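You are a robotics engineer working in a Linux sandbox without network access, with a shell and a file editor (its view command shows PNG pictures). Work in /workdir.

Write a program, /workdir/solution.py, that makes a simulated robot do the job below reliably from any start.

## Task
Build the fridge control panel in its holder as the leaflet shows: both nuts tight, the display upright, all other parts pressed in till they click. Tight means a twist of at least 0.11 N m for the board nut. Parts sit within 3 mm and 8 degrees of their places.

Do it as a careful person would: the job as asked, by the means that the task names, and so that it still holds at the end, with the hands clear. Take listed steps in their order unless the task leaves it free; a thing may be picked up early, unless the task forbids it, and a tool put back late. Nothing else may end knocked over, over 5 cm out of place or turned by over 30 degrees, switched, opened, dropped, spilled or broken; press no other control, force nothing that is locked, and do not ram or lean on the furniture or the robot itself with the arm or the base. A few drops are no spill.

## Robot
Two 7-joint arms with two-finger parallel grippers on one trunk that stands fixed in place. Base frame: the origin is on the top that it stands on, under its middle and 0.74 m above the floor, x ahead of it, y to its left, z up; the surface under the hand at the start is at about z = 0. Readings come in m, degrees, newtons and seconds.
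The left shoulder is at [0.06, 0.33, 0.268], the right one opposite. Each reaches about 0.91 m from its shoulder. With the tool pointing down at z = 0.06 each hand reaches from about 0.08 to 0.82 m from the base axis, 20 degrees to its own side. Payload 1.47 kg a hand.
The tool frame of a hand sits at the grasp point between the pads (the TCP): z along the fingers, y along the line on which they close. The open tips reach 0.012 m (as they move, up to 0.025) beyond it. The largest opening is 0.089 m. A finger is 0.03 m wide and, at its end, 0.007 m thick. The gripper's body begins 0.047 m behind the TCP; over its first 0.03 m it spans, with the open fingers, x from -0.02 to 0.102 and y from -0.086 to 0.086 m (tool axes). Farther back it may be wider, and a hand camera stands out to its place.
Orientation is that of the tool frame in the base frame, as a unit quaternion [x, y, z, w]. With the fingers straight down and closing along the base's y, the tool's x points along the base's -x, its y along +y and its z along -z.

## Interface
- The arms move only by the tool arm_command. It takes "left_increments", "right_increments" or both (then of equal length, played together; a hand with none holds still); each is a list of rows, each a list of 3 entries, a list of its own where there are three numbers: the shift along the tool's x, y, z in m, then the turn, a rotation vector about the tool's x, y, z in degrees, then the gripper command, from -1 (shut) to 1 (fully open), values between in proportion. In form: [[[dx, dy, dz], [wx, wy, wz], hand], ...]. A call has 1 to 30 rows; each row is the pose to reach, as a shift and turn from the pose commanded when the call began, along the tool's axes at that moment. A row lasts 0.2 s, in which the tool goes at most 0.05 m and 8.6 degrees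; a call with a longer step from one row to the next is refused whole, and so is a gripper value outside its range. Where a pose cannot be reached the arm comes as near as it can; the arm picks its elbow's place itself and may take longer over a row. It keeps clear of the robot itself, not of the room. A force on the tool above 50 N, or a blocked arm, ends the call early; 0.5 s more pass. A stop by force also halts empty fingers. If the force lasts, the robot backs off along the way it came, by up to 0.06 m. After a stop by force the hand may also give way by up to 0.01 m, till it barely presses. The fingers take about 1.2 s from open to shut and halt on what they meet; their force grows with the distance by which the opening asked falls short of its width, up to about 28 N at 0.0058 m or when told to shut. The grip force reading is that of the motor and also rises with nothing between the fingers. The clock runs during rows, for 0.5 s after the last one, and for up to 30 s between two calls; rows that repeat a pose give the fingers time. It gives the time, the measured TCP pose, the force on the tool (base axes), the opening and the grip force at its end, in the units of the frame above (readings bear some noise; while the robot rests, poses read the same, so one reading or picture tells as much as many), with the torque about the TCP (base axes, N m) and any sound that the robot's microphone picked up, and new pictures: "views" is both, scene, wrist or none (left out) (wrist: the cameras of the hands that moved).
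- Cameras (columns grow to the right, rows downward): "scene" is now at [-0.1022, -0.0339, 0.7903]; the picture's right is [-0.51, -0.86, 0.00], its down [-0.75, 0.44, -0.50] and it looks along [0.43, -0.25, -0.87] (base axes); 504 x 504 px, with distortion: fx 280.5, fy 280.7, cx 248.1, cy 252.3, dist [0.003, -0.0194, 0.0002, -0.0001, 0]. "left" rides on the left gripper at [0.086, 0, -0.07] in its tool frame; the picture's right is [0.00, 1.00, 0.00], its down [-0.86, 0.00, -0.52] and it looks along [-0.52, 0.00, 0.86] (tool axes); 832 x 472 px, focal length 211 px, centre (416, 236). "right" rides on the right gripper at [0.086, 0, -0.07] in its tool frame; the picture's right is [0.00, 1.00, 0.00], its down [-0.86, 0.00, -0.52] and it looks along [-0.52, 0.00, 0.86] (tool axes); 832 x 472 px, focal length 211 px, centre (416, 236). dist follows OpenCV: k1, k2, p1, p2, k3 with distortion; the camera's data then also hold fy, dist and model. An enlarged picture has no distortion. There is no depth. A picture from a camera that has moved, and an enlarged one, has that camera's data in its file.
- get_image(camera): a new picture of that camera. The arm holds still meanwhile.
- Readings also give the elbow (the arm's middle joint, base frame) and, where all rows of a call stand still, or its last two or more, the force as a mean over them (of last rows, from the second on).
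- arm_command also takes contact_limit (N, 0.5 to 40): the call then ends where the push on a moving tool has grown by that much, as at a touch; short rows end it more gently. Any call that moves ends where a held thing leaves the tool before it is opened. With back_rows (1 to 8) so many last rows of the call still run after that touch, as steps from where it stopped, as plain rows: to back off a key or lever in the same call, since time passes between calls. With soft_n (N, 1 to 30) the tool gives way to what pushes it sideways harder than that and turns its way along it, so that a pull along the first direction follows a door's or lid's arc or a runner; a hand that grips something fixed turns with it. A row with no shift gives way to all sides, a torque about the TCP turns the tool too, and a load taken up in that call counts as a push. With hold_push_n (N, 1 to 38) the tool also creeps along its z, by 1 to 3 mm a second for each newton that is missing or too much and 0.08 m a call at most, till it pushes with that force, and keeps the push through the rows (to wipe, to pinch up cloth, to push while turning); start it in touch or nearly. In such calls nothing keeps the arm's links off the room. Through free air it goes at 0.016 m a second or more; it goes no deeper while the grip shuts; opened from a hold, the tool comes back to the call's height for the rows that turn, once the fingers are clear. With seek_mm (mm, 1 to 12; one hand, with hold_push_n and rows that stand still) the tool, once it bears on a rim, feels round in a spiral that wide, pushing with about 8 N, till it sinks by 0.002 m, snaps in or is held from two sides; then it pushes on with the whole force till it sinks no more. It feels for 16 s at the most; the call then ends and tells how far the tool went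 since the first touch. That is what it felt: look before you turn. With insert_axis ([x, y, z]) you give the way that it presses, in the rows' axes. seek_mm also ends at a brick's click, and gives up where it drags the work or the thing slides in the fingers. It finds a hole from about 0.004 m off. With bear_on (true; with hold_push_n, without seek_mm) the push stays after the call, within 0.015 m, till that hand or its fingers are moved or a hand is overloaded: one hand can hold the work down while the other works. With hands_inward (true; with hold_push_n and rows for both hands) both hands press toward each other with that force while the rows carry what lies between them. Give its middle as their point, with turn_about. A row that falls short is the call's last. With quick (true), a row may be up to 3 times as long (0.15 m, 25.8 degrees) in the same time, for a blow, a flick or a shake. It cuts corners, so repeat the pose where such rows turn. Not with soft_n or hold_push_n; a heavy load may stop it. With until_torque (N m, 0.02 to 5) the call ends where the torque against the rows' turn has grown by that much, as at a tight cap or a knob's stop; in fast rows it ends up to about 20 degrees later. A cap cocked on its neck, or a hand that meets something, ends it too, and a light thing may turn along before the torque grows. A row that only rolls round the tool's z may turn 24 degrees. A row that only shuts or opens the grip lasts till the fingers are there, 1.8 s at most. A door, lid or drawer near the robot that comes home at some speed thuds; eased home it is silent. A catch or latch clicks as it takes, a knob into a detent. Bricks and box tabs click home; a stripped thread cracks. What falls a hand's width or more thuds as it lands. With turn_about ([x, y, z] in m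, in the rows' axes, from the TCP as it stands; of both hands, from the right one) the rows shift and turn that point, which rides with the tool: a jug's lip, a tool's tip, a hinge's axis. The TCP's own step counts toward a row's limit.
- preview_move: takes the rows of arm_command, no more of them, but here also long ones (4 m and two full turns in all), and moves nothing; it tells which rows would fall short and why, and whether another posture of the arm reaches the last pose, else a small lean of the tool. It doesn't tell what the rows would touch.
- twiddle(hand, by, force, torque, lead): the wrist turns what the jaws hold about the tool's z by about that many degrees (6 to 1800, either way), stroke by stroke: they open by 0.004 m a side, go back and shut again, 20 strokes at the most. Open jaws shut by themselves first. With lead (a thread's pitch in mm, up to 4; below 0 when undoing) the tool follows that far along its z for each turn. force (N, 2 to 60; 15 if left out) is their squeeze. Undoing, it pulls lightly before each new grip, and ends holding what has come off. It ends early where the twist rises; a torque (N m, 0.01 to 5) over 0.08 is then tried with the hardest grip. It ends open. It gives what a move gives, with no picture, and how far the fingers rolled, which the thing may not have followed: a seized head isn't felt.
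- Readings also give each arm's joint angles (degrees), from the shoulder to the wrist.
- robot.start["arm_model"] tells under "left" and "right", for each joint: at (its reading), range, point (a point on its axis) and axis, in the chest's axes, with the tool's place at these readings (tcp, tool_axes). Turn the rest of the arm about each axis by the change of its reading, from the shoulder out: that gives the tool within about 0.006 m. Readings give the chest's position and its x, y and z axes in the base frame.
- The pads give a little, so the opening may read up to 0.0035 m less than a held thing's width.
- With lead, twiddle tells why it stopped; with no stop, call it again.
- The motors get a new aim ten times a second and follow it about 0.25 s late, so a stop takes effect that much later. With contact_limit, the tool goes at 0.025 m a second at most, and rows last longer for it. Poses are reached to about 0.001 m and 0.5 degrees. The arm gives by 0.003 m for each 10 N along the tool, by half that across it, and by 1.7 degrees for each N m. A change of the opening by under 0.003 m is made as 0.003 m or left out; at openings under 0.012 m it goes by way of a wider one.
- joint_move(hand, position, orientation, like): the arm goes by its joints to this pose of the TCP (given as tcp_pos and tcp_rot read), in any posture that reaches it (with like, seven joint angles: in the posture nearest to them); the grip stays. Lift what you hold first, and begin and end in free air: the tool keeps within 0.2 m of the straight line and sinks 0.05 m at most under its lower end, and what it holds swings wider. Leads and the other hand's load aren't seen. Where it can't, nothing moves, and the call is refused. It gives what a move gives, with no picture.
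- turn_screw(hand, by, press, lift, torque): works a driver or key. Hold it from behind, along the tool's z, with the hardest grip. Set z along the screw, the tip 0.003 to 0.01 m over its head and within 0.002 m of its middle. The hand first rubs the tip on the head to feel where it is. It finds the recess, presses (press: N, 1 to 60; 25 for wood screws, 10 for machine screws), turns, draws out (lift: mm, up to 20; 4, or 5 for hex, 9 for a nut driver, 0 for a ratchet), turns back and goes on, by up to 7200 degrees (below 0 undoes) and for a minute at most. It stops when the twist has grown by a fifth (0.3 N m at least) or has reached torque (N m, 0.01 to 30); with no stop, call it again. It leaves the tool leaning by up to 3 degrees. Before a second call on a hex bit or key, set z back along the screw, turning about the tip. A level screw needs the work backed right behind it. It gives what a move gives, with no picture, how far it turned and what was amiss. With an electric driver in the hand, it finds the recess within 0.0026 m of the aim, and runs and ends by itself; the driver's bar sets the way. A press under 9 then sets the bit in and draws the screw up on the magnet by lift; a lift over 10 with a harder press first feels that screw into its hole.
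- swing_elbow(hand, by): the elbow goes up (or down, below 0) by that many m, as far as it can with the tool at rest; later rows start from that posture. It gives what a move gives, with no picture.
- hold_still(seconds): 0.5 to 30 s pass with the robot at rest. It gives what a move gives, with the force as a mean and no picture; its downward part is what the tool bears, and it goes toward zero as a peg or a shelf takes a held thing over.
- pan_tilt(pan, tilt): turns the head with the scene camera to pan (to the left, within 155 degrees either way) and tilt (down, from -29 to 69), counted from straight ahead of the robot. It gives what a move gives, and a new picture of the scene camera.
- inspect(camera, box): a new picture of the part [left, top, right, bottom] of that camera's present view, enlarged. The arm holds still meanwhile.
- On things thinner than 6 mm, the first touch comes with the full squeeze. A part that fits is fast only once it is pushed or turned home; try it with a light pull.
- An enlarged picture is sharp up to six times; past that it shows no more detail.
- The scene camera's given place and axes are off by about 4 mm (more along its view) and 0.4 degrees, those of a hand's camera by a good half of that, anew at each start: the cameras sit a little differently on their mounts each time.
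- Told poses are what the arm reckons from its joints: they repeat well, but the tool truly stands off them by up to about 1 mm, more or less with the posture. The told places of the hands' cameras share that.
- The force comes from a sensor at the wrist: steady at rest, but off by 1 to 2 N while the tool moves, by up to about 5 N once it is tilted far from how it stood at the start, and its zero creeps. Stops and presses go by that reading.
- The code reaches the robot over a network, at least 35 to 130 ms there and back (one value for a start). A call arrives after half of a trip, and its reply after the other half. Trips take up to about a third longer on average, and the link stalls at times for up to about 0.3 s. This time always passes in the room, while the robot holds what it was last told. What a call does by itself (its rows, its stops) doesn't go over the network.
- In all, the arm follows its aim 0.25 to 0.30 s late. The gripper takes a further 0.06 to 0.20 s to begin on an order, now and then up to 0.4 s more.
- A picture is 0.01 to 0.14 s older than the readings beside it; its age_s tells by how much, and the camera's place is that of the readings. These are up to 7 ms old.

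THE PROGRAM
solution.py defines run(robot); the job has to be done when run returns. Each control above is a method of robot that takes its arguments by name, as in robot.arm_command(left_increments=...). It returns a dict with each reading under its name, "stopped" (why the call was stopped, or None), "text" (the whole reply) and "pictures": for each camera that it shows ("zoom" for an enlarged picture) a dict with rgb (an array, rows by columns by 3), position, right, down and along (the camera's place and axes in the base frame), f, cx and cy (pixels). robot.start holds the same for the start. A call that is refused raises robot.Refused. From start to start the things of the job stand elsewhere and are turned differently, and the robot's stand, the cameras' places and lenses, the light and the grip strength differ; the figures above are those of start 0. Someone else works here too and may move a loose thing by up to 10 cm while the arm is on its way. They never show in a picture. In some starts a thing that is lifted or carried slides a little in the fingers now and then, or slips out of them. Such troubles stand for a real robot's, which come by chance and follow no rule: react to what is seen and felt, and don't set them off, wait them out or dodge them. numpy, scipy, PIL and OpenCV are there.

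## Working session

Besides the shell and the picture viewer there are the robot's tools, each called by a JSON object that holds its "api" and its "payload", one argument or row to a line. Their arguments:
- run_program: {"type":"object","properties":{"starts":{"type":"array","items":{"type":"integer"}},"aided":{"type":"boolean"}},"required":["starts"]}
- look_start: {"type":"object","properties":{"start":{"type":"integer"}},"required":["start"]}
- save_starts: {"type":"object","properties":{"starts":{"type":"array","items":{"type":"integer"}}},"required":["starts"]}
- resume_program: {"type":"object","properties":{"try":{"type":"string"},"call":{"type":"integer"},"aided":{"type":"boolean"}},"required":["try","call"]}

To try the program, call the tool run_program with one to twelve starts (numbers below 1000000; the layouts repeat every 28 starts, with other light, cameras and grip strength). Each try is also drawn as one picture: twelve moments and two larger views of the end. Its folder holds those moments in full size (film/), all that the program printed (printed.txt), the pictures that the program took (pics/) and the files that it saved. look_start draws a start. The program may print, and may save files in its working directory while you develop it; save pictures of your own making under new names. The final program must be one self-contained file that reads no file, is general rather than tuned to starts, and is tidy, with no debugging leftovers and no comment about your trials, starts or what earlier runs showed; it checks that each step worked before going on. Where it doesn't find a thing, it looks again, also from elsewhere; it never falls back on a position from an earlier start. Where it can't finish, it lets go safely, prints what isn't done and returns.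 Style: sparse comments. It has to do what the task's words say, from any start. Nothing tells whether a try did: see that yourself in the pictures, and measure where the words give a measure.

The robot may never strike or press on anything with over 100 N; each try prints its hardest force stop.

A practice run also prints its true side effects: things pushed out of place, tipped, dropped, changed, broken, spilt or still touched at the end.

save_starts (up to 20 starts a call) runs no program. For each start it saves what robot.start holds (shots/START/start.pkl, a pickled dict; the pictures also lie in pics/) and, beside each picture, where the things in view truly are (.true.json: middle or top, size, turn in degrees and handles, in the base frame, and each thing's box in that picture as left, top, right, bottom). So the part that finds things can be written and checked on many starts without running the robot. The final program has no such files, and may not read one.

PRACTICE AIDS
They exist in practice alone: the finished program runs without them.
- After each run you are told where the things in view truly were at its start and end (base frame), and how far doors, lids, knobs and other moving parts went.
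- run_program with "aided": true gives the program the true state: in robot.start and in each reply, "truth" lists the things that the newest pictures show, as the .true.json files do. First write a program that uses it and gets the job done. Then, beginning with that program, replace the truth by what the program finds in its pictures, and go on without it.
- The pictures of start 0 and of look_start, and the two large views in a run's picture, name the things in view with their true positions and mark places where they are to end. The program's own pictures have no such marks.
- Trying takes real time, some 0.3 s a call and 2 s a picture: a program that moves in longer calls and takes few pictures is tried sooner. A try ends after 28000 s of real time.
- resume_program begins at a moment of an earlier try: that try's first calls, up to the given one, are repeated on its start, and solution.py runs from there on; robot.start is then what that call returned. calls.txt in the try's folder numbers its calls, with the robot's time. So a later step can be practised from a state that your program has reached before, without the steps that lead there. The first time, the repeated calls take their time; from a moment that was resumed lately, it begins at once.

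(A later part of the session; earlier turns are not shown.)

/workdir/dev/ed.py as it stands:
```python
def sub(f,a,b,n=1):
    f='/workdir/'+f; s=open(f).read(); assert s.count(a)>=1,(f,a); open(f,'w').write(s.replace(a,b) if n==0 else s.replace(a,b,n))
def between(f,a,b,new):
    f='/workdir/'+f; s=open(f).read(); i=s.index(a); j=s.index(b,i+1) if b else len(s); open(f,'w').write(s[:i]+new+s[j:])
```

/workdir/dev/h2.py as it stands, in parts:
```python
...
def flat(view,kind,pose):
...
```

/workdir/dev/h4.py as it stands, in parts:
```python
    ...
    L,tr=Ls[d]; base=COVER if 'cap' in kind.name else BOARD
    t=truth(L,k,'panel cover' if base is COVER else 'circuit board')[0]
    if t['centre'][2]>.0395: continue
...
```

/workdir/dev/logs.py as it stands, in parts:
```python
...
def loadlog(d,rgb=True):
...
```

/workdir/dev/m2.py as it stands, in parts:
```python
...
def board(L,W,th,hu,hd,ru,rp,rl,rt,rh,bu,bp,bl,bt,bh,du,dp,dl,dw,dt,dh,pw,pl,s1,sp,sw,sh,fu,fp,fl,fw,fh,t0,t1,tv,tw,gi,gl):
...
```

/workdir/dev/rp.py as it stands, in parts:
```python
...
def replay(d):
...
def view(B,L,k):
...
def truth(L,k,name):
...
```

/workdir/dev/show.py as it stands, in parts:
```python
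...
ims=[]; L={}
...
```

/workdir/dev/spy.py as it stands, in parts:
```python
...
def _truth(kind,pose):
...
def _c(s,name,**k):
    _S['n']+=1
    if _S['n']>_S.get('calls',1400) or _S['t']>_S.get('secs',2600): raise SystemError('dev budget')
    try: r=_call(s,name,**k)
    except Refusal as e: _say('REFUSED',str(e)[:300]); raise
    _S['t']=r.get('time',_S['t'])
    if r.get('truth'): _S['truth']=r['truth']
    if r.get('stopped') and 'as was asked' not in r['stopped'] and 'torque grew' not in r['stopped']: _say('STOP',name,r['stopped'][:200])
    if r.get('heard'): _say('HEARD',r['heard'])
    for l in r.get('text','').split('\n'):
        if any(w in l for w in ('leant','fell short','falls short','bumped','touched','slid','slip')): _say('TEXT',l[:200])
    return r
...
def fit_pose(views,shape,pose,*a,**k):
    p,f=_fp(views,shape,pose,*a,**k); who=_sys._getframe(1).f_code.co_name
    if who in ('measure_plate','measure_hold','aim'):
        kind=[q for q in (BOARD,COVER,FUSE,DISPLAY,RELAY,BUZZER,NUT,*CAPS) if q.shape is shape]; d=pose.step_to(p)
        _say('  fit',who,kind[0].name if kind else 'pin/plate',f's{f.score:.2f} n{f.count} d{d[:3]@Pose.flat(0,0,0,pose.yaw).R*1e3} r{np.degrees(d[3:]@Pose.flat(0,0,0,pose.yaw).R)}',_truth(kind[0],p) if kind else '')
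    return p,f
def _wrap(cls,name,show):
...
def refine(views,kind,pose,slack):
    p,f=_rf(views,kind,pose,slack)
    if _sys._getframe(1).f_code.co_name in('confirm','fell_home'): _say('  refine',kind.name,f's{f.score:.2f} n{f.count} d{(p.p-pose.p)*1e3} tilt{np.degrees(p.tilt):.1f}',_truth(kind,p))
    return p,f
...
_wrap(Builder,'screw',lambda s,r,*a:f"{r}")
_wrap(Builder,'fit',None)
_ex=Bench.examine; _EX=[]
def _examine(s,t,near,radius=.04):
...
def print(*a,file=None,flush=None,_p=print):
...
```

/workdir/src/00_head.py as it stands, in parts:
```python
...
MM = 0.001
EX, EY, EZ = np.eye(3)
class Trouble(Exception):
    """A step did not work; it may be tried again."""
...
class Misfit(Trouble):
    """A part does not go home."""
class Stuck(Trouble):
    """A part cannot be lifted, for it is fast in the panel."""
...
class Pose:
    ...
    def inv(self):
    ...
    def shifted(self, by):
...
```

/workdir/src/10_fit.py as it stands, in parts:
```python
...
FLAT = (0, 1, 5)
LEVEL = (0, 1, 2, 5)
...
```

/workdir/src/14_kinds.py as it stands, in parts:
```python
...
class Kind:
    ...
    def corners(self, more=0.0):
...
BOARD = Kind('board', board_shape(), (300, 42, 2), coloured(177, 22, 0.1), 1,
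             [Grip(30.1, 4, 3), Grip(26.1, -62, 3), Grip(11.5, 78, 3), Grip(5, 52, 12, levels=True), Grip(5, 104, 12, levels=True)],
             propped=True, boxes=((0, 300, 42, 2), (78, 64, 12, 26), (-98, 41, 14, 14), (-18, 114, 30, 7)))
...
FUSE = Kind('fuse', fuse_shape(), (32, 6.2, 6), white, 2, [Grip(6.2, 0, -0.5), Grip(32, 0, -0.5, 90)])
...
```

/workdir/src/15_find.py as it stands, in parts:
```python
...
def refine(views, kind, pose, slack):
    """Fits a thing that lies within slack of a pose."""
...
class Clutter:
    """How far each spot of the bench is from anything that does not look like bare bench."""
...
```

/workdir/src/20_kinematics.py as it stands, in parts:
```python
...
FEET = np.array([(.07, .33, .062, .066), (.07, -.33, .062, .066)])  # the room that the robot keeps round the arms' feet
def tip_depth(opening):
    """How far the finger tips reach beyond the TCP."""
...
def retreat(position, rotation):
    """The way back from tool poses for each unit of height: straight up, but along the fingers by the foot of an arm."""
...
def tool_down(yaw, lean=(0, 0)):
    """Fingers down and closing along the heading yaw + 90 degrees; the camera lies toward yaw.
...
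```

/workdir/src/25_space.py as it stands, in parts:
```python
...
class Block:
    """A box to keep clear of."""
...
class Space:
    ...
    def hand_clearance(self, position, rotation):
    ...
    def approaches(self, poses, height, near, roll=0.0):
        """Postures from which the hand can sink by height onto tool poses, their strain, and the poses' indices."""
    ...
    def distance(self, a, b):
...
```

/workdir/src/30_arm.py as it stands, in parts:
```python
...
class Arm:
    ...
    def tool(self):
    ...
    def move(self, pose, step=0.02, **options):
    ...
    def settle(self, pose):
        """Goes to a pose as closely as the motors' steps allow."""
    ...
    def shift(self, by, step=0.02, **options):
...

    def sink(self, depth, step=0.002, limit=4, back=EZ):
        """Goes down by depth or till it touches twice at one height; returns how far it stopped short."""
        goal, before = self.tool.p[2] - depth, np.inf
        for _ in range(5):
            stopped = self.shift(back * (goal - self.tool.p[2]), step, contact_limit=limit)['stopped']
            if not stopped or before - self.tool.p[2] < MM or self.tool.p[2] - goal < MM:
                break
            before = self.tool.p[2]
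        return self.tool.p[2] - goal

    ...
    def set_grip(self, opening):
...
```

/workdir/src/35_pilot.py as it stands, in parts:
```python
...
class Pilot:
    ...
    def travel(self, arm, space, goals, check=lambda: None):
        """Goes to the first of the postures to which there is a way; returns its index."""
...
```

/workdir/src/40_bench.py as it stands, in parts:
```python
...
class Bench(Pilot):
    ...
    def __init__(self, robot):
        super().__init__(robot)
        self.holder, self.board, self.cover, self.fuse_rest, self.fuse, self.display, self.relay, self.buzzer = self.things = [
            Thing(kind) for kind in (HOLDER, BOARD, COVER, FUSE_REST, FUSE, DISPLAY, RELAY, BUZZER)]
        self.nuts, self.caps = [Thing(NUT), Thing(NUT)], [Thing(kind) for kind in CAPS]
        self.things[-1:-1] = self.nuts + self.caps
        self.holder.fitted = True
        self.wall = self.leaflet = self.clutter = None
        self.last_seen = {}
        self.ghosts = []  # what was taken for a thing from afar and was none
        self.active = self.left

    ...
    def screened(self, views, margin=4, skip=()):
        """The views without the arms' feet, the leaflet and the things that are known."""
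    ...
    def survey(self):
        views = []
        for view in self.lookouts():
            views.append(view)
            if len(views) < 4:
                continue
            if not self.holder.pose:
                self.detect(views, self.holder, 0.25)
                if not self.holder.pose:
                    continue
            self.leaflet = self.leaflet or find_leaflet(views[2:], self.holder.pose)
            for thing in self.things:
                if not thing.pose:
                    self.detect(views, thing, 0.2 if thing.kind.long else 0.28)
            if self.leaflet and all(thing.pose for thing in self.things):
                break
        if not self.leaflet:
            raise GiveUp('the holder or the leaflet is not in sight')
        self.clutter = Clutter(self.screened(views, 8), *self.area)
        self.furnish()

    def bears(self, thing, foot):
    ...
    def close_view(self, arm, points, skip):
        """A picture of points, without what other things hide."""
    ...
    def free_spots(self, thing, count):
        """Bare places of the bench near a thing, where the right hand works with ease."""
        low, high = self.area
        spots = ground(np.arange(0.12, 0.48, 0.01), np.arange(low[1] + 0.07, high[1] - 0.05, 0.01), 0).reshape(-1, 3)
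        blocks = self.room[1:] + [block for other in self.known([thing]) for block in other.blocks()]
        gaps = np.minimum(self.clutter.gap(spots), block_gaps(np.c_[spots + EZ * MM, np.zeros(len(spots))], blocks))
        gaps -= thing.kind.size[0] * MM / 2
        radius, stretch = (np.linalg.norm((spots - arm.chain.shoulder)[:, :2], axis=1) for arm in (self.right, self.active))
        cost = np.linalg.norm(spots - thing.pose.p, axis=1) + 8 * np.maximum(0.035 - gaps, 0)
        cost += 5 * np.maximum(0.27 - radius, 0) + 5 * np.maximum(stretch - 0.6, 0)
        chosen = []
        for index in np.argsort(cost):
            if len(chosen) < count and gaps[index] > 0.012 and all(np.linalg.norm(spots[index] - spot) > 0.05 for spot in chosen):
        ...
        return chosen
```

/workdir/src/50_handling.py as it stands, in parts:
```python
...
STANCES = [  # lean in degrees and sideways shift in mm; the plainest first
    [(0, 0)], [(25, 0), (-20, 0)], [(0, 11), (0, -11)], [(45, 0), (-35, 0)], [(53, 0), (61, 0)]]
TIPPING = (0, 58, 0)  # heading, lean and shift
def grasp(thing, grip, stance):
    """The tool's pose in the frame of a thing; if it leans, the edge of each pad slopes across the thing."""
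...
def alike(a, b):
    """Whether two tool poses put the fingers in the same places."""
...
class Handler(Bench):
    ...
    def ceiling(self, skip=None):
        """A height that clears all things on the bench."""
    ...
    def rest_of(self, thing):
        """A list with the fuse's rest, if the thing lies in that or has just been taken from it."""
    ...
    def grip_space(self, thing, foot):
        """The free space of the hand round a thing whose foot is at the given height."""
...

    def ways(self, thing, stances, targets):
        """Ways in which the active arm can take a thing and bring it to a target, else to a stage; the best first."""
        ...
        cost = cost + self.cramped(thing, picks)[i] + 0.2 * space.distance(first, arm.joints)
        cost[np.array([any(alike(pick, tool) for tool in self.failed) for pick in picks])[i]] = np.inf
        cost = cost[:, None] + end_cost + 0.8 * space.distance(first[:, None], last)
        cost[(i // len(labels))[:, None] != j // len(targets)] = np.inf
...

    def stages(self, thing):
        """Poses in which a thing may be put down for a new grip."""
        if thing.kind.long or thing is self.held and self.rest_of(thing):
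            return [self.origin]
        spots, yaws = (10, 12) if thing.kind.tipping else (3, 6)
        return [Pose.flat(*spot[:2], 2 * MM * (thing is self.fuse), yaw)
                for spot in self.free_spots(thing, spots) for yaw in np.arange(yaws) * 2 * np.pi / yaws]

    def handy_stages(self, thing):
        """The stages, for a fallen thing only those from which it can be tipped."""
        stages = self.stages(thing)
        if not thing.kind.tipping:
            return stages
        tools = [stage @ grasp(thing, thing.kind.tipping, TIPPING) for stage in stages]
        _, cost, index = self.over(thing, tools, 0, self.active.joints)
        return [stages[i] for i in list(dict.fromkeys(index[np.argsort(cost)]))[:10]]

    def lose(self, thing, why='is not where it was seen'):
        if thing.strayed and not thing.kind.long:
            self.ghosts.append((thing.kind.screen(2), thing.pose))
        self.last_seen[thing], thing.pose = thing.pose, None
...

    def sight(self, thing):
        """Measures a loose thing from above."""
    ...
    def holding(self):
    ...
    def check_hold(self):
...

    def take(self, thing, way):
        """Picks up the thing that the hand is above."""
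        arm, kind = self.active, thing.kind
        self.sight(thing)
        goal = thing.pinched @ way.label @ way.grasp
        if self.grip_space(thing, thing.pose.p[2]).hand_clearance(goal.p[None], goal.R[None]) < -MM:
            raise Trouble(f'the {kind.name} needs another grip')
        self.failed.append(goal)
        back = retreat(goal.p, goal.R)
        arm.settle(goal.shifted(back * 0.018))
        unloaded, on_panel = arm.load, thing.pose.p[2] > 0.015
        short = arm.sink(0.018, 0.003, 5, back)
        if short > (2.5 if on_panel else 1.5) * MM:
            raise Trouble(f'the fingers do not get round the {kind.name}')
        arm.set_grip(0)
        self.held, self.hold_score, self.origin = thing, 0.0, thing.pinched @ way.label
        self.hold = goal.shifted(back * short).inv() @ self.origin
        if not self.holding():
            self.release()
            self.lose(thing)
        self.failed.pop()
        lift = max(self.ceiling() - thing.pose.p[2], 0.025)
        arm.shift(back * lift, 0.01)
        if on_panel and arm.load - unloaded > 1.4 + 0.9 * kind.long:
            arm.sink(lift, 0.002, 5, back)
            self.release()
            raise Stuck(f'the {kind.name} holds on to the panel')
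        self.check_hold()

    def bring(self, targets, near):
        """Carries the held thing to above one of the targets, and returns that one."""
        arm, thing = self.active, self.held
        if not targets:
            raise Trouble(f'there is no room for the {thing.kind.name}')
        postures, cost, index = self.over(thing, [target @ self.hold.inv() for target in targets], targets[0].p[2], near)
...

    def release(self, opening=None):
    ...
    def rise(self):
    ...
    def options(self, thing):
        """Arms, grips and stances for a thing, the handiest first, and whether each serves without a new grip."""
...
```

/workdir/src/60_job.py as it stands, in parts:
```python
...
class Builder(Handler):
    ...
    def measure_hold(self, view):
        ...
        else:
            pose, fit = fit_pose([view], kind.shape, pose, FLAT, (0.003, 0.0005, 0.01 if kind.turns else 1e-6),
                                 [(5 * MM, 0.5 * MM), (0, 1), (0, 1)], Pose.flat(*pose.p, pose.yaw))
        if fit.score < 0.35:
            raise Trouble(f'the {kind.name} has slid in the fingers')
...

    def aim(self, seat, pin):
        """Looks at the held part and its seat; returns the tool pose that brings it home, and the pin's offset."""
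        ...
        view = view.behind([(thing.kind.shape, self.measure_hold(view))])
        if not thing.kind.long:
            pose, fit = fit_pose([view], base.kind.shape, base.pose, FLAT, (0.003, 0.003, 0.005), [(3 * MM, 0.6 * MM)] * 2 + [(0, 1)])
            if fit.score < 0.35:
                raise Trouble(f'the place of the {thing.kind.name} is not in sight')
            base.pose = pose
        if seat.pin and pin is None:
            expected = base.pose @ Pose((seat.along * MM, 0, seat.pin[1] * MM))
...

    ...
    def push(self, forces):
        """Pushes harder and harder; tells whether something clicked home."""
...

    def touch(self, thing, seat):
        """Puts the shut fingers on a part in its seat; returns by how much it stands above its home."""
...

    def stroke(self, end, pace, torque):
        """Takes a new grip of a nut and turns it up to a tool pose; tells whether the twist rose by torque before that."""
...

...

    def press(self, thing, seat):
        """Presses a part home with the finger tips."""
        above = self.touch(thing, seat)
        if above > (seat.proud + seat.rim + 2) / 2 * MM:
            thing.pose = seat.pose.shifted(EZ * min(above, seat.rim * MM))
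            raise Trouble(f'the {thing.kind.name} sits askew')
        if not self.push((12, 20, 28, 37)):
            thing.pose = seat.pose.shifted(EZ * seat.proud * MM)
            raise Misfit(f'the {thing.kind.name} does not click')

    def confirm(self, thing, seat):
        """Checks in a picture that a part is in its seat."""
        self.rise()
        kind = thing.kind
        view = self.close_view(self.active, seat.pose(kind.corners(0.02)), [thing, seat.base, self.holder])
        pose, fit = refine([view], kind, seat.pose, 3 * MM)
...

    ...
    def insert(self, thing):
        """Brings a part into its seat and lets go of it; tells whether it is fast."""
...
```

```bash
cd /workdir && cat > dev/q1.py <<'E'
from rp import *
D=[]
for s in (84,98,108,110,91,103,93,97,101,87,92,109):
    d=f'030_start{s}'; L=loadlog('runs/'+d,False)
    for l in open(f'runs/{d}/trace.txt'):
        if 'take ==' in l and ' right ' in l or 'Stuck' in l:
            k=int(l.split()[0]); k-=0
            j=k
            while not (L[j][1].get('contact_limit')==12): j-=1
            c=j+1
            while L[c][1].get('contact_limit'): c+=1
            F=[L[i][2]['right_contact_force'][2] for i in (j,c,c+1)]
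            if 'Stuck' in l: D.append(('STUCK',F[0]-F[2],F[1]-F[2]))
            else: D.append((l.split('== ')[1].split(' right')[0].split()[-1],F[0]-F[2],F[1]-F[2]))
for n in dict.fromkeys(d[0] for d in D):
    r=np.array([d[1:] for d in D if d[0]==n]); print(n,len(r),r.mean(0).round(2),r.std(0).round(2),r.min(0).round(1),r.max(0).round(1))
E
python dev/q1.py
```

```text
board 13 [0.78 2.02] [0.14 1.33] [0.5 0.6] [1.  4.4]
nut 31 [0.39 0.49] [0.2  0.27] [ 0.  -0.1] [0.8 1.1]
fuse 19 [0.13 0.28] [0.21 0.27] [-0.3 -0.1] [0.5 1.1]
buzzer 11 [0.05 0.25] [0.23 0.14] [-0.4  0. ] [0.4 0.5]
relay 14 [0.29 0.35] [0.23 0.2 ] [-0.3  0. ] [0.6 0.6]
display 68 [0.3  0.54] [0.29 0.34] [-0.4 -0.4] [1.  1.6]
cover 8 [0.89 1.3 ] [0.21 0.36] [0.6 0.8] [1.3 1.9]
cap 55 [0.12 0.2 ] [0.29 0.27] [-0.7 -0.3] [0.8 0.8]
STUCK 18 [2.16 2.3 ] [0.18 0.24] [1.9 1.9] [2.4 2.7]
```

```bash
cd /workdir && python dev/show.py 2 0.8 030_start87:588,596 && cat > dev/q1.py <<'E'
from rp import *
L=loadlog('runs/030_start87',False)
for k in range(589,594):
    n,kw,r=L[k]; print(k,r['right_tcp_pos'],r['right_contact_force'],r['right_joint angles'],r['stopped'],[l[:200] for l in r['text'].split('\n') if 'short' in l or 'meet' in l])
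E
python dev/q1.py; grep survey runs/030_start87/trace.txt | cut -c1-400
```

```text
589 [0.1817, -0.0776, 0.051] [-0.4, -0.1, -0.2] [33.3, -17.3, 36.0, 166.3, 20.6, 29.6, -69.6] None []
590 [0.1825, -0.0765, 0.0512] [-0.7, 0.0, -0.3] [33.1, -17.0, 36.1, 166.1, 20.3, 29.4, -69.5] None []
591 [0.1834, -0.0756, 0.036] [-0.9, -0.3, 0.6] [31.3, -12.6, 37.6, 166.3, 18.2, 24.9, -67.5] stopped in row 6 (right hand): the force on the tool changed by as much as was asked; the commanded pose now lies on the row's line, as far along as the tool got []
592 [0.1836, -0.0758, 0.0359] [-0.8, 0.3, 0.8] [31.4, -12.6, 37.5, 166.4, 18.2, 24.8, -67.6] stopped in row 1 (right hand): the force on the tool changed by as much as was asked; the commanded pose now lies on the row's line, as far along as the tool got []
593 [0.1829, -0.0762, 0.0965] [-0.5, 0.1, -0.4] [35.7, -27.7, 31.9, 163.8, 21.3, 42.3, -70.6] None []
  31 t42 survey holder[ 315.6 -164.4    0. ] board[ 220.4 -164.8   13.4] cover[ 448.2 -238.7    0. ] fuse rest[427.1 -23.9   0. ] fuse[426.2 -24.   11.8] display[ 154.  -161.4    0. ] relay[216.6  50.5   0. ] nut[ 168.8 -317.5    0. ] nut[ 272.6 -477.8    0. ] orange cap[ 158.3 -273.4    0. ] blue cap[ 570.8 -401.8    0. ] green cap[ 124.1 -118.6    0. ] buzzer[303.3  63.9   0. ] wall-0.510 leafle
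```

View /tmp/s.png

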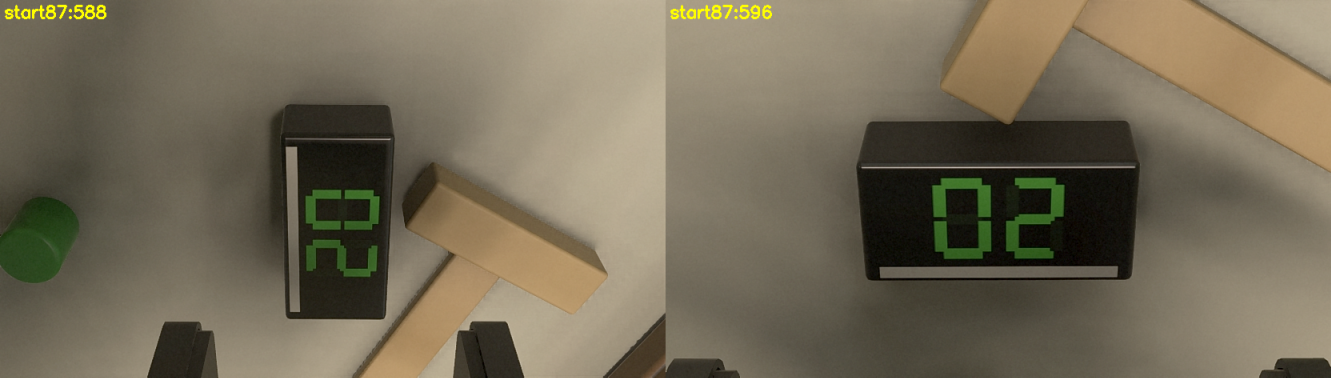

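```bash
cd /workdir
python - <<'E'
import sys; sys.path.insert(0,'dev')
from ed import *
f='src/30_arm.py'
sub(f,"def sink(self, depth, step=0.002, limit=4, back=EZ):","def sink(self, depth, step=0.002, limit=4):")
sub(f,"self.shift(back * (goal","self.shift(EZ * (goal")
f='src/40_bench.py'
sub(f,"""        self.last_seen = {}
""","""        self.last_seen = {}
        self.unseen = []  # blocks for what the board has hidden
""")
sub(f,"""        self.clutter = Clutter(self.screened(views, 8), *self.area)
""","""        self.clutter = Clutter(self.screened(views, 8), *self.area)
        self.unseen = [Block(self.board.pose, np.array([0.15, 0.03, 0.03]))] if self.board.pose else []
""")
sub(f,"blocks = self.room[1:] + [block","blocks = self.room[1:] + self.unseen + [block")
f='src/50_handling.py'
sub(f,"[(0, 0)], [(25, 0), (-20, 0)], [(0, 11)","[(0, 0)], [(25, 0)], [(-20, 0)], [(0, 11)")
between(f,"    def stages(self, thing):","    def lose(self",'''    def stages(self, thing):
        """Poses in which a thing may be put down for a new grip."""
        yaws = 12 if thing.kind.tipping else 6
        return [Pose.flat(*spot[:2], 2 * MM * (thing is self.fuse), yaw)
                for spot in self.free_spots(thing, 12) for yaw in np.arange(yaws) * 2 * np.pi / yaws]

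    def handy_stages(self, thing):
        """The stages from which the right hand can go on with ease; a long thing goes back to where it was."""
        if thing.kind.long or thing is self.held and self.rest_of(thing):
            return [self.origin]
        stages, staged = self.stages(thing), replace(thing, pose=Pose())
        _, staged.grip, stances, _ = next(option for option in self.options(staged) if option[3])
        tools = [stage @ grasp(staged, staged.grip, stance) for stage in stages for stance in stances]
        space = self.space(self.right, [thing], staged.opening)
        space.other = FEET[:1]
        _, cost, index = space.approaches(tools, self.ceiling(thing), self.right.joints)
        order = [i for i in index[np.argsort(cost)][np.sort(cost) < cost.min(initial=9) + 0.7] if not self.has_failed(tools[i])]
        return [stages[i] for i in sorted({i // len(stances) for i in order})[:24]]

''')
sub(f,"""        cost[np.array([any(alike(pick, tool) for tool in self.failed) for pick in picks])[i]] = np.inf
""","""        cost[np.array([self.has_failed(pick) for pick in picks])[i]] = np.inf
""")
sub(f,'''    def ways(self, thing, stances, targets):''','''    def has_failed(self, tool):
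        return any(alike(tool, failed) for failed in self.failed)

    def ways(self, thing, stances, targets):''')
between(f,"    def take(self, thing, way):","    def bring(self",'''    def take(self, thing, way):
        """Picks up the thing that the hand is above."""
        arm, kind = self.active, thing.kind
        self.sight(thing)
        goal = thing.pinched @ way.label @ way.grasp
        if self.grip_space(thing, thing.pose.p[2]).hand_clearance(goal.p[None], goal.R[None]) < -MM:
            raise Trouble(f'the {kind.name} needs another grip')
        self.failed.append(goal)
        back, on_panel = retreat(goal.p, goal.R), thing.pose.p[2] > 0.015
        arm.settle(goal.shifted(back * 0.018))
        unloaded = arm.load
        arm.sink(0.018, 0.003, 5)
        if back[:2].any():
            arm.move(goal, MM, contact_limit=5)
        miss = arm.tool.p - goal.p
        if miss[2] > (2.5 if on_panel else 1.5) * MM or np.linalg.norm(miss) > 6 * MM:
            raise Trouble(f'the fingers do not get round the {kind.name}')
        arm.set_grip(0)
        self.held, self.hold_score, self.origin = thing, 0.0, thing.pinched @ way.label
        self.hold = goal.shifted(miss - goal.R[:, 1] * (miss @ goal.R[:, 1])).inv() @ self.origin
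        if not self.holding():
            self.release()
            self.lose(thing)
        self.failed.pop()
        lift = max(self.ceiling() - thing.pose.p[2], 0.025)
        for height in [4 * MM] * int(on_panel) + [lift]:
            arm.move(goal.shifted(back * height), 0.01)
            if on_panel and arm.load - unloaded > 1.2 + kind.long:
                arm.sink(height, 0.002, 5)
                self.release()
                raise Stuck(f'the {kind.name} holds on to the panel')
        self.check_hold()

''')
f='src/60_job.py'
sub(f,"""            pose, fit = fit_pose([view], kind.shape, pose, FLAT, (0.003, 0.0005, 0.01 if kind.turns else 1e-6),
                                 [(5 * MM, 0.5 * MM), (0, 1), (0, 1)], Pose.flat(*pose.p, pose.yaw))
""","""            spread, search = (0.003, 0.0005, 0.002, 0.01 if kind.turns else 1e-6), [(5 * MM, 0.5 * MM)] + [(0, 1)] * 3
            slides = np.arange(-1.5, 7, 1.5)
            fits = [fit_pose([view], kind.shape, pose.shifted(-EZ * slide * MM), LEVEL, spread, search, Pose.flat(*pose.p, pose.yaw))
                    for slide in slides]
            pose, fit = fits[np.argmax([fit.score for _, fit in fits] - 0.008 * np.abs(slides))]
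""")
E
grep -n "kind is FUSE\|stances\[0\]\[0\]" src/*.py
```

```text
src/50_handling.py:220:            direct = kind.long or not grip.heading and (stances[0][0] > 0 if kind is FUSE else plain)
src/50_handling.py:222:        return sorted(options, key=lambda option: (option[1].levels, kind is FUSE and not option[3]))
```

```bash
cd /workdir && sed -i 's/(stances\[0\]\[0\] > 0 if kind is FUSE else plain)/(stances[0][0] != 0 if kind is FUSE else plain)/' src/50_handling.py && cat > dev/q1.py <<'E'
from rp import *
for s in sys.argv[1:]:
    d=f'030_start{s}'; B,L=replay(d)
    k=[int(l.split()[0]) for l in open(f'runs/{d}/trace.txt') if 'refine fuse' in l][0]
    v=view(B,L,k); t=truth(L,k,'circuit board')[0]; bp=Pose.flat(*t['centre'][:2],.026,np.radians(t['yaw']))
    b1,f1=fit_pose([v],BOARD.shape,bp,FLAT,(0.003,0.003,0.005),[(3*MM,.6*MM)]*2+[(0,1)])
    seat=b1@Pose((-.098,0,.009)); p,f=refine([v],FUSE,seat,3*MM)
    print(s,f'{f1.score:.2f} {f.score:.2f}',(seat.inv()(p.p)*1e3).round(2))
E
(python dev/q1.py 84 98 108 103 93 & python dev/q1.py 97 101 87 92 109; wait)
```

```text
97 0.72 0.98 [0.04 0.05 0.  ]
101 0.70 0.91 [-0.54  0.07  0.  ]
87 0.77 0.93 [-0.88  0.14  0.  ]
92 0.73 0.95 [-0.79  0.13  0.  ]
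109 0.79 0.93 [-0.39  0.17  0.  ]
84 0.76 0.96 [-0.84  0.2   0.  ]
98 0.75 0.95 [0.17 0.13 0.  ]
108 0.72 0.94 [-0.78  0.13  0.  ]
103 0.78 0.94 [-0.19  0.15  0.  ]
93 0.77 0.91 [0.26 0.18 0.  ]
```

```bash
cd /workdir && python - <<'E'
import sys; sys.path.insert(0,'dev')
from ed import *
f='src/60_job.py'
sub(f,"""        if not thing.kind.long:
            pose, fit = fit_pose([view], base.kind.shape, base.pose, FLAT, (0.003, 0.003, 0.005), [(3 * MM, 0.6 * MM)] * 2 + [(0, 1)])
            if fit.score < 0.35:
                raise Trouble(f'the place of the {thing.kind.name} is not in sight')
            base.pose = pose
""","""        if not thing.kind.long:
            self.measure_base(view, base)
""")
sub(f,"""    def aim(self, seat, pin):""","""    def measure_base(self, view, base):
        pose, fit = fit_pose([view], base.kind.shape, base.pose, FLAT, (0.003, 0.003, 0.005), [(3 * MM, 0.6 * MM)] * 2 + [(0, 1)])
        if fit.score < 0.35:
            raise Trouble(f'the {base.kind.name} is not in its place')
        base.pose = pose

    def aim(self, seat, pin):""")
between(f,"    def touch(self, thing, seat):","    def stroke(self",'''    def go_over(self, thing, seat):
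        """Takes the shut fingers to above a part in its seat; returns the tool pose at which they touch it when it is home."""
        arm = self.active
        self.rise()
        arm.set_grip(0)
        top = seat.pose((-0.03 * thing.kind.long, 0, thing.kind.height + tip_depth(0)))
        headings = seat.pose.yaw + np.array([0, np.pi]) + np.pi / 2 * (thing is self.fuse)
        tools = [Pose(top, tool_down(heading)) for heading in headings]
        space = self.space(arm, self.panel + [thing])
        postures, cost, index = space.approaches(tools, self.ceiling() - top[2] + 0.032, arm.joints)
        order = np.argsort(cost + space.distance(postures, arm.joints))
        return tools[index[order[self.travel(arm, self.space(arm), postures[order])]]]

    def touch(self, thing, seat):
        """Puts the shut fingers on a part in its seat; returns by how much it stands above its home."""
        arm, hover = self.active, (seat.rim + 3) * MM
        arm.settle(self.go_over(thing, seat).shifted(EZ * hover))
        above = arm.sink(hover + 4 * MM, 0.001, 2) - 4 * MM
        if above < -2.5 * MM:
            thing.pose = seat.pose
            self.lose(thing, 'is not in its place')
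        return above

    def centre_fuse(self, seat):
        """Nudges the fuse, which lies on its clips, till it is between their end stops."""
        arm, fuse, length = self.active, self.fuse, FUSE.size[0] * MM
        upright = self.go_over(fuse, seat).R
        for _ in range(3):
            view = self.close_view(arm, seat.pose(FUSE.corners(0.03)), [fuse, self.board, self.holder])
            self.measure_base(view, self.board)
            lying = seat.pose.shifted(EZ * seat.proud * MM)
            fuse.pose, fit = refine([view], FUSE, lying, 3 * MM)
            along, across, _ = lying.inv()(fuse.pose.p)
            if fit.score < 0.5 or abs(across) > 3 * MM:
                self.lose(fuse, 'is not on its clips')
            if abs(along) < 0.5 * MM:
                return
            side = np.sign(along)
            arm.set_grip(length + 0.014)
            arm.settle(Pose(lying((-side * MM, 0, 12.5 * MM + tip_depth(length))), upright))
            if arm.sink(0.01, 0.002, 3) < 2 * MM:
                arm.set_grip(length - 0.5 * MM - 2 * side * lying.inv()(arm.tool(EZ * tip_depth(length)))[0])
                arm.set_grip(length + 0.014)
            self.rise()

''')
between(f,"    def press(self, thing, seat):","    def confirm(self",'''    def press(self, thing, seat):
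        """Presses a part home with the finger tips."""
        for _ in range(3 if thing is self.fuse else 1):
            if thing is self.fuse:
                self.centre_fuse(seat)
            above = self.touch(thing, seat)
            if above > (seat.proud + seat.rim + 2) / 2 * MM:
                thing.pose = seat.pose.shifted(EZ * min(above, seat.rim * MM))
                raise Trouble(f'the {thing.kind.name} sits askew')
            if self.push((12, 20, 28, 37)):
                return
        thing.pose = seat.pose.shifted(EZ * seat.proud * MM)
        raise Misfit(f'the {thing.kind.name} does not click')

''')
f='dev/spy.py'
sub(f,"if who in ('measure_plate','measure_hold','aim'):","if who in ('measure_plate','measure_base','aim'):")
sub(f,"""_wrap(Builder,'fit',None)""","""_wrap(Builder,'fit',None)
_wrap(Builder,'measure_hold',lambda s,r,*a:f'{s.held.kind.name} s{s.hold_score:.2f} hold{s.hold.p*1e3}'+_truth(s.held.kind,r))""")
sub(f,"in('confirm','fell_home')","in('confirm','fell_home','centre_fuse')")
sub(f,"'falls short',","'falls short','out of reach',")
E
cat dev/smoke.py | head -60; cat dev/p1.py dev/pall.sh
```

```text
# offline smoke test: ideal kinematic robot, vision replaced by identity fits; exercises the control flow
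from p1 import *
import p1, common
G=common.__dict__
def mock(s):
    B=world(s); L=B.link; st={'snap':0}
    def put(arm,q):
        p,Rm=(v[0] for v in arm.chain.tcp(q[None])); L.readings.update({arm.side+'_tcp_pos':p,arm.side+'_tcp_rot':Rotation.from_matrix(Rm).as_quat(),arm.side+'_joint angles':np.degrees(q)})
    def call(name,**k):
        if name=='arm_command':
            arm=B.left if 'left_increments' in k else B.right; rows=k[arm.side+'_increments']; t=arm.tool; q=arm.joints[None]
            for sh,dg,g in rows:
                e=t@Pose(sh,turn(np.radians(dg))); q=arm.chain.reach(q,e.p[None],e.R[None])[0]
            put(arm,q[0]); o=(g+1)/2*FULL_OPENING; L.readings[arm.side+'_opening']=o if o>0 else st.get('w',0)
            if 'hold_push_n' in k: L.sounds.append('snap')
            return {'stopped':'torque' if 'until_torque' in k else None}
        raise SystemError(name)
    L.call=call
    class V:
        def __init__(v,arm): v.tool=arm.tool
        def __iter__(v): return iter(())
        def behind(v,x): return v
    for a in (B.left,B.right): a.look=lambda pts,a=a:V(a)
    G['fit_pose']=lambda views,shape,pose,*a,**k:(pose,Fit(np.zeros(3),.9,1,[],[]))
    G['find']=lambda views,forms,low,high,level=0:([(t.kind,t.pose) for t in B.things if t.kind in forms and t.strayed][0],.9)
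    G['find_near']=lambda views,forms,near,*a:([t.kind for t in B.things if t.pose is near][0],near)
    take=B.take
    def tk(th,way): st['w']=th.width; return take(th,way)
    B.take=tk
    return B
for s in map(int,sys.argv[1:]):
    B=mock(s); B.use(B.right); t0=time.time()
    for th in B.seats:
        if not th.pose: th.pose=B.seats[th].pose; th.fitted=True; continue
        if th is B.buzzer:
            th.strayed=True; B.stand_up(th,True,False)
        B.install(th)
    B.withdraw(); print(s,'done',round(time.time()-t0))
# offline planner test: which tier does each part need, per layout
from common import *
from truth import layout
import time
from d1 import NAMES
class R: pass
def world(s):
    r=R(); r.start=pickle.load(open(f'/workdir/shots/{s}/start.pkl','rb')); B=Builder(r); T=layout(s); used=[]
    for th in B.things:
        ts=[t for t in T if t['name']==NAMES.get(th.kind.name,th.kind.name) and not any(t is u for u in used)]
        if not ts: print(s,'no',th.kind.name); continue
        t=ts[0]; used.append(t); z=0 if th.kind not in (BOARD,FUSE) else (.012 if th.kind is FUSE else max(t['centre'][2]-.013,0))
        th.pose=Pose.flat(*t['centre'][:2],z,np.radians(t['yaw']))
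    t=[t for t in T if t['name']=='leaflet'][0]; B.leaflet=Pose.flat(*t['centre'][:2],0,np.radians(t['yaw']))@Pose((0,-.095,0))
    B.wall=B.holder.pose.p[1]-.35; B.furnish()
    B.clutter=Clutter.__new__(Clutter); B.clutter.low=np.zeros(2); B.clutter.gaps=np.ones((2,2))
    def put(arm,q,opening=None):
        p,Rm=(v[0] for v in arm.chain.tcp(q[None])); B.link.readings.update({arm.side+'_tcp_pos':p,arm.side+'_tcp_rot':Rotation.from_matrix(Rm).as_quat(),arm.side+'_joint angles':np.degrees(q)}); B.n+=1
    B.n=0
    for a in (B.left,B.right):
        a.swing=lambda q,a=a:put(a,q)
    return B
if __name__=='__main__':
  for s in map(int,sys.argv[1:]):
    B=world(s); B.use(B.right); out=[]; t0=time.time()
    for th,seat in B.seats.items():
        if not th.pose: th.pose=seat.pose; th.fitted=True; continue
        kind=th.kind; tag='NONE'
        for n,(arm,th.grip,stances,direct) in enumerate(B.options(th)):
            B.use(arm)
            ways=B.ways(th,stances,[seat.pose] if direct else None)
            if ways:
                w=ways[0]; B.link.readings[arm.side+'_opening']=th.opening; B.n=0
                try:
                    w=ways[B.travel(arm,B.space(arm,air=.005),[w.first for w in ways])]; n1=B.n; B.n=0
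                    B.held,B.hold,B.origin=th,w.grasp.inv(),th.pose; B.link.readings[arm.side+'_opening']=th.width
                    B.bring([seat.pose] if direct else B.stages(th),w.last); B.held=None
                    tag=('' if arm is B.right else 'LEFT')+(f'S{stances[0][1:]}G{th.grip.along},{th.grip.heading},{th.grip.spare}'.replace(' ','') if n else '')+('' if direct else 'n')+('f' if abs(w.first[4])>1.6 else '')+('F' if abs(w.last[4])>1.6 else '')+f':{n1}+{B.n}'
                except Trouble as e: tag='ERR '+str(e); B.held=None
                break
        out.append(f'{kind.name[:4]}{tag}'); th.pose=seat.pose; th.fitted=True
    print(s,round(time.time()-t0),' '.join(out),flush=True)
cd /workdir; (python dev/p1.py 0 2 4 6 8 10 12 14 16 18 20 22 24 26 > /tmp/pa.txt 2>&1 &  python dev/p1.py 1 3 5 7 9 11 13 15 17 19 21 23 25 27 > /tmp/pb.txt 2>&1; wait); cat /tmp/pa.txt /tmp/pb.txt | sed -E 's/ [a-z]+:[0-9]+\+[0-9]+//g' | grep -v " no " | grep " "
```

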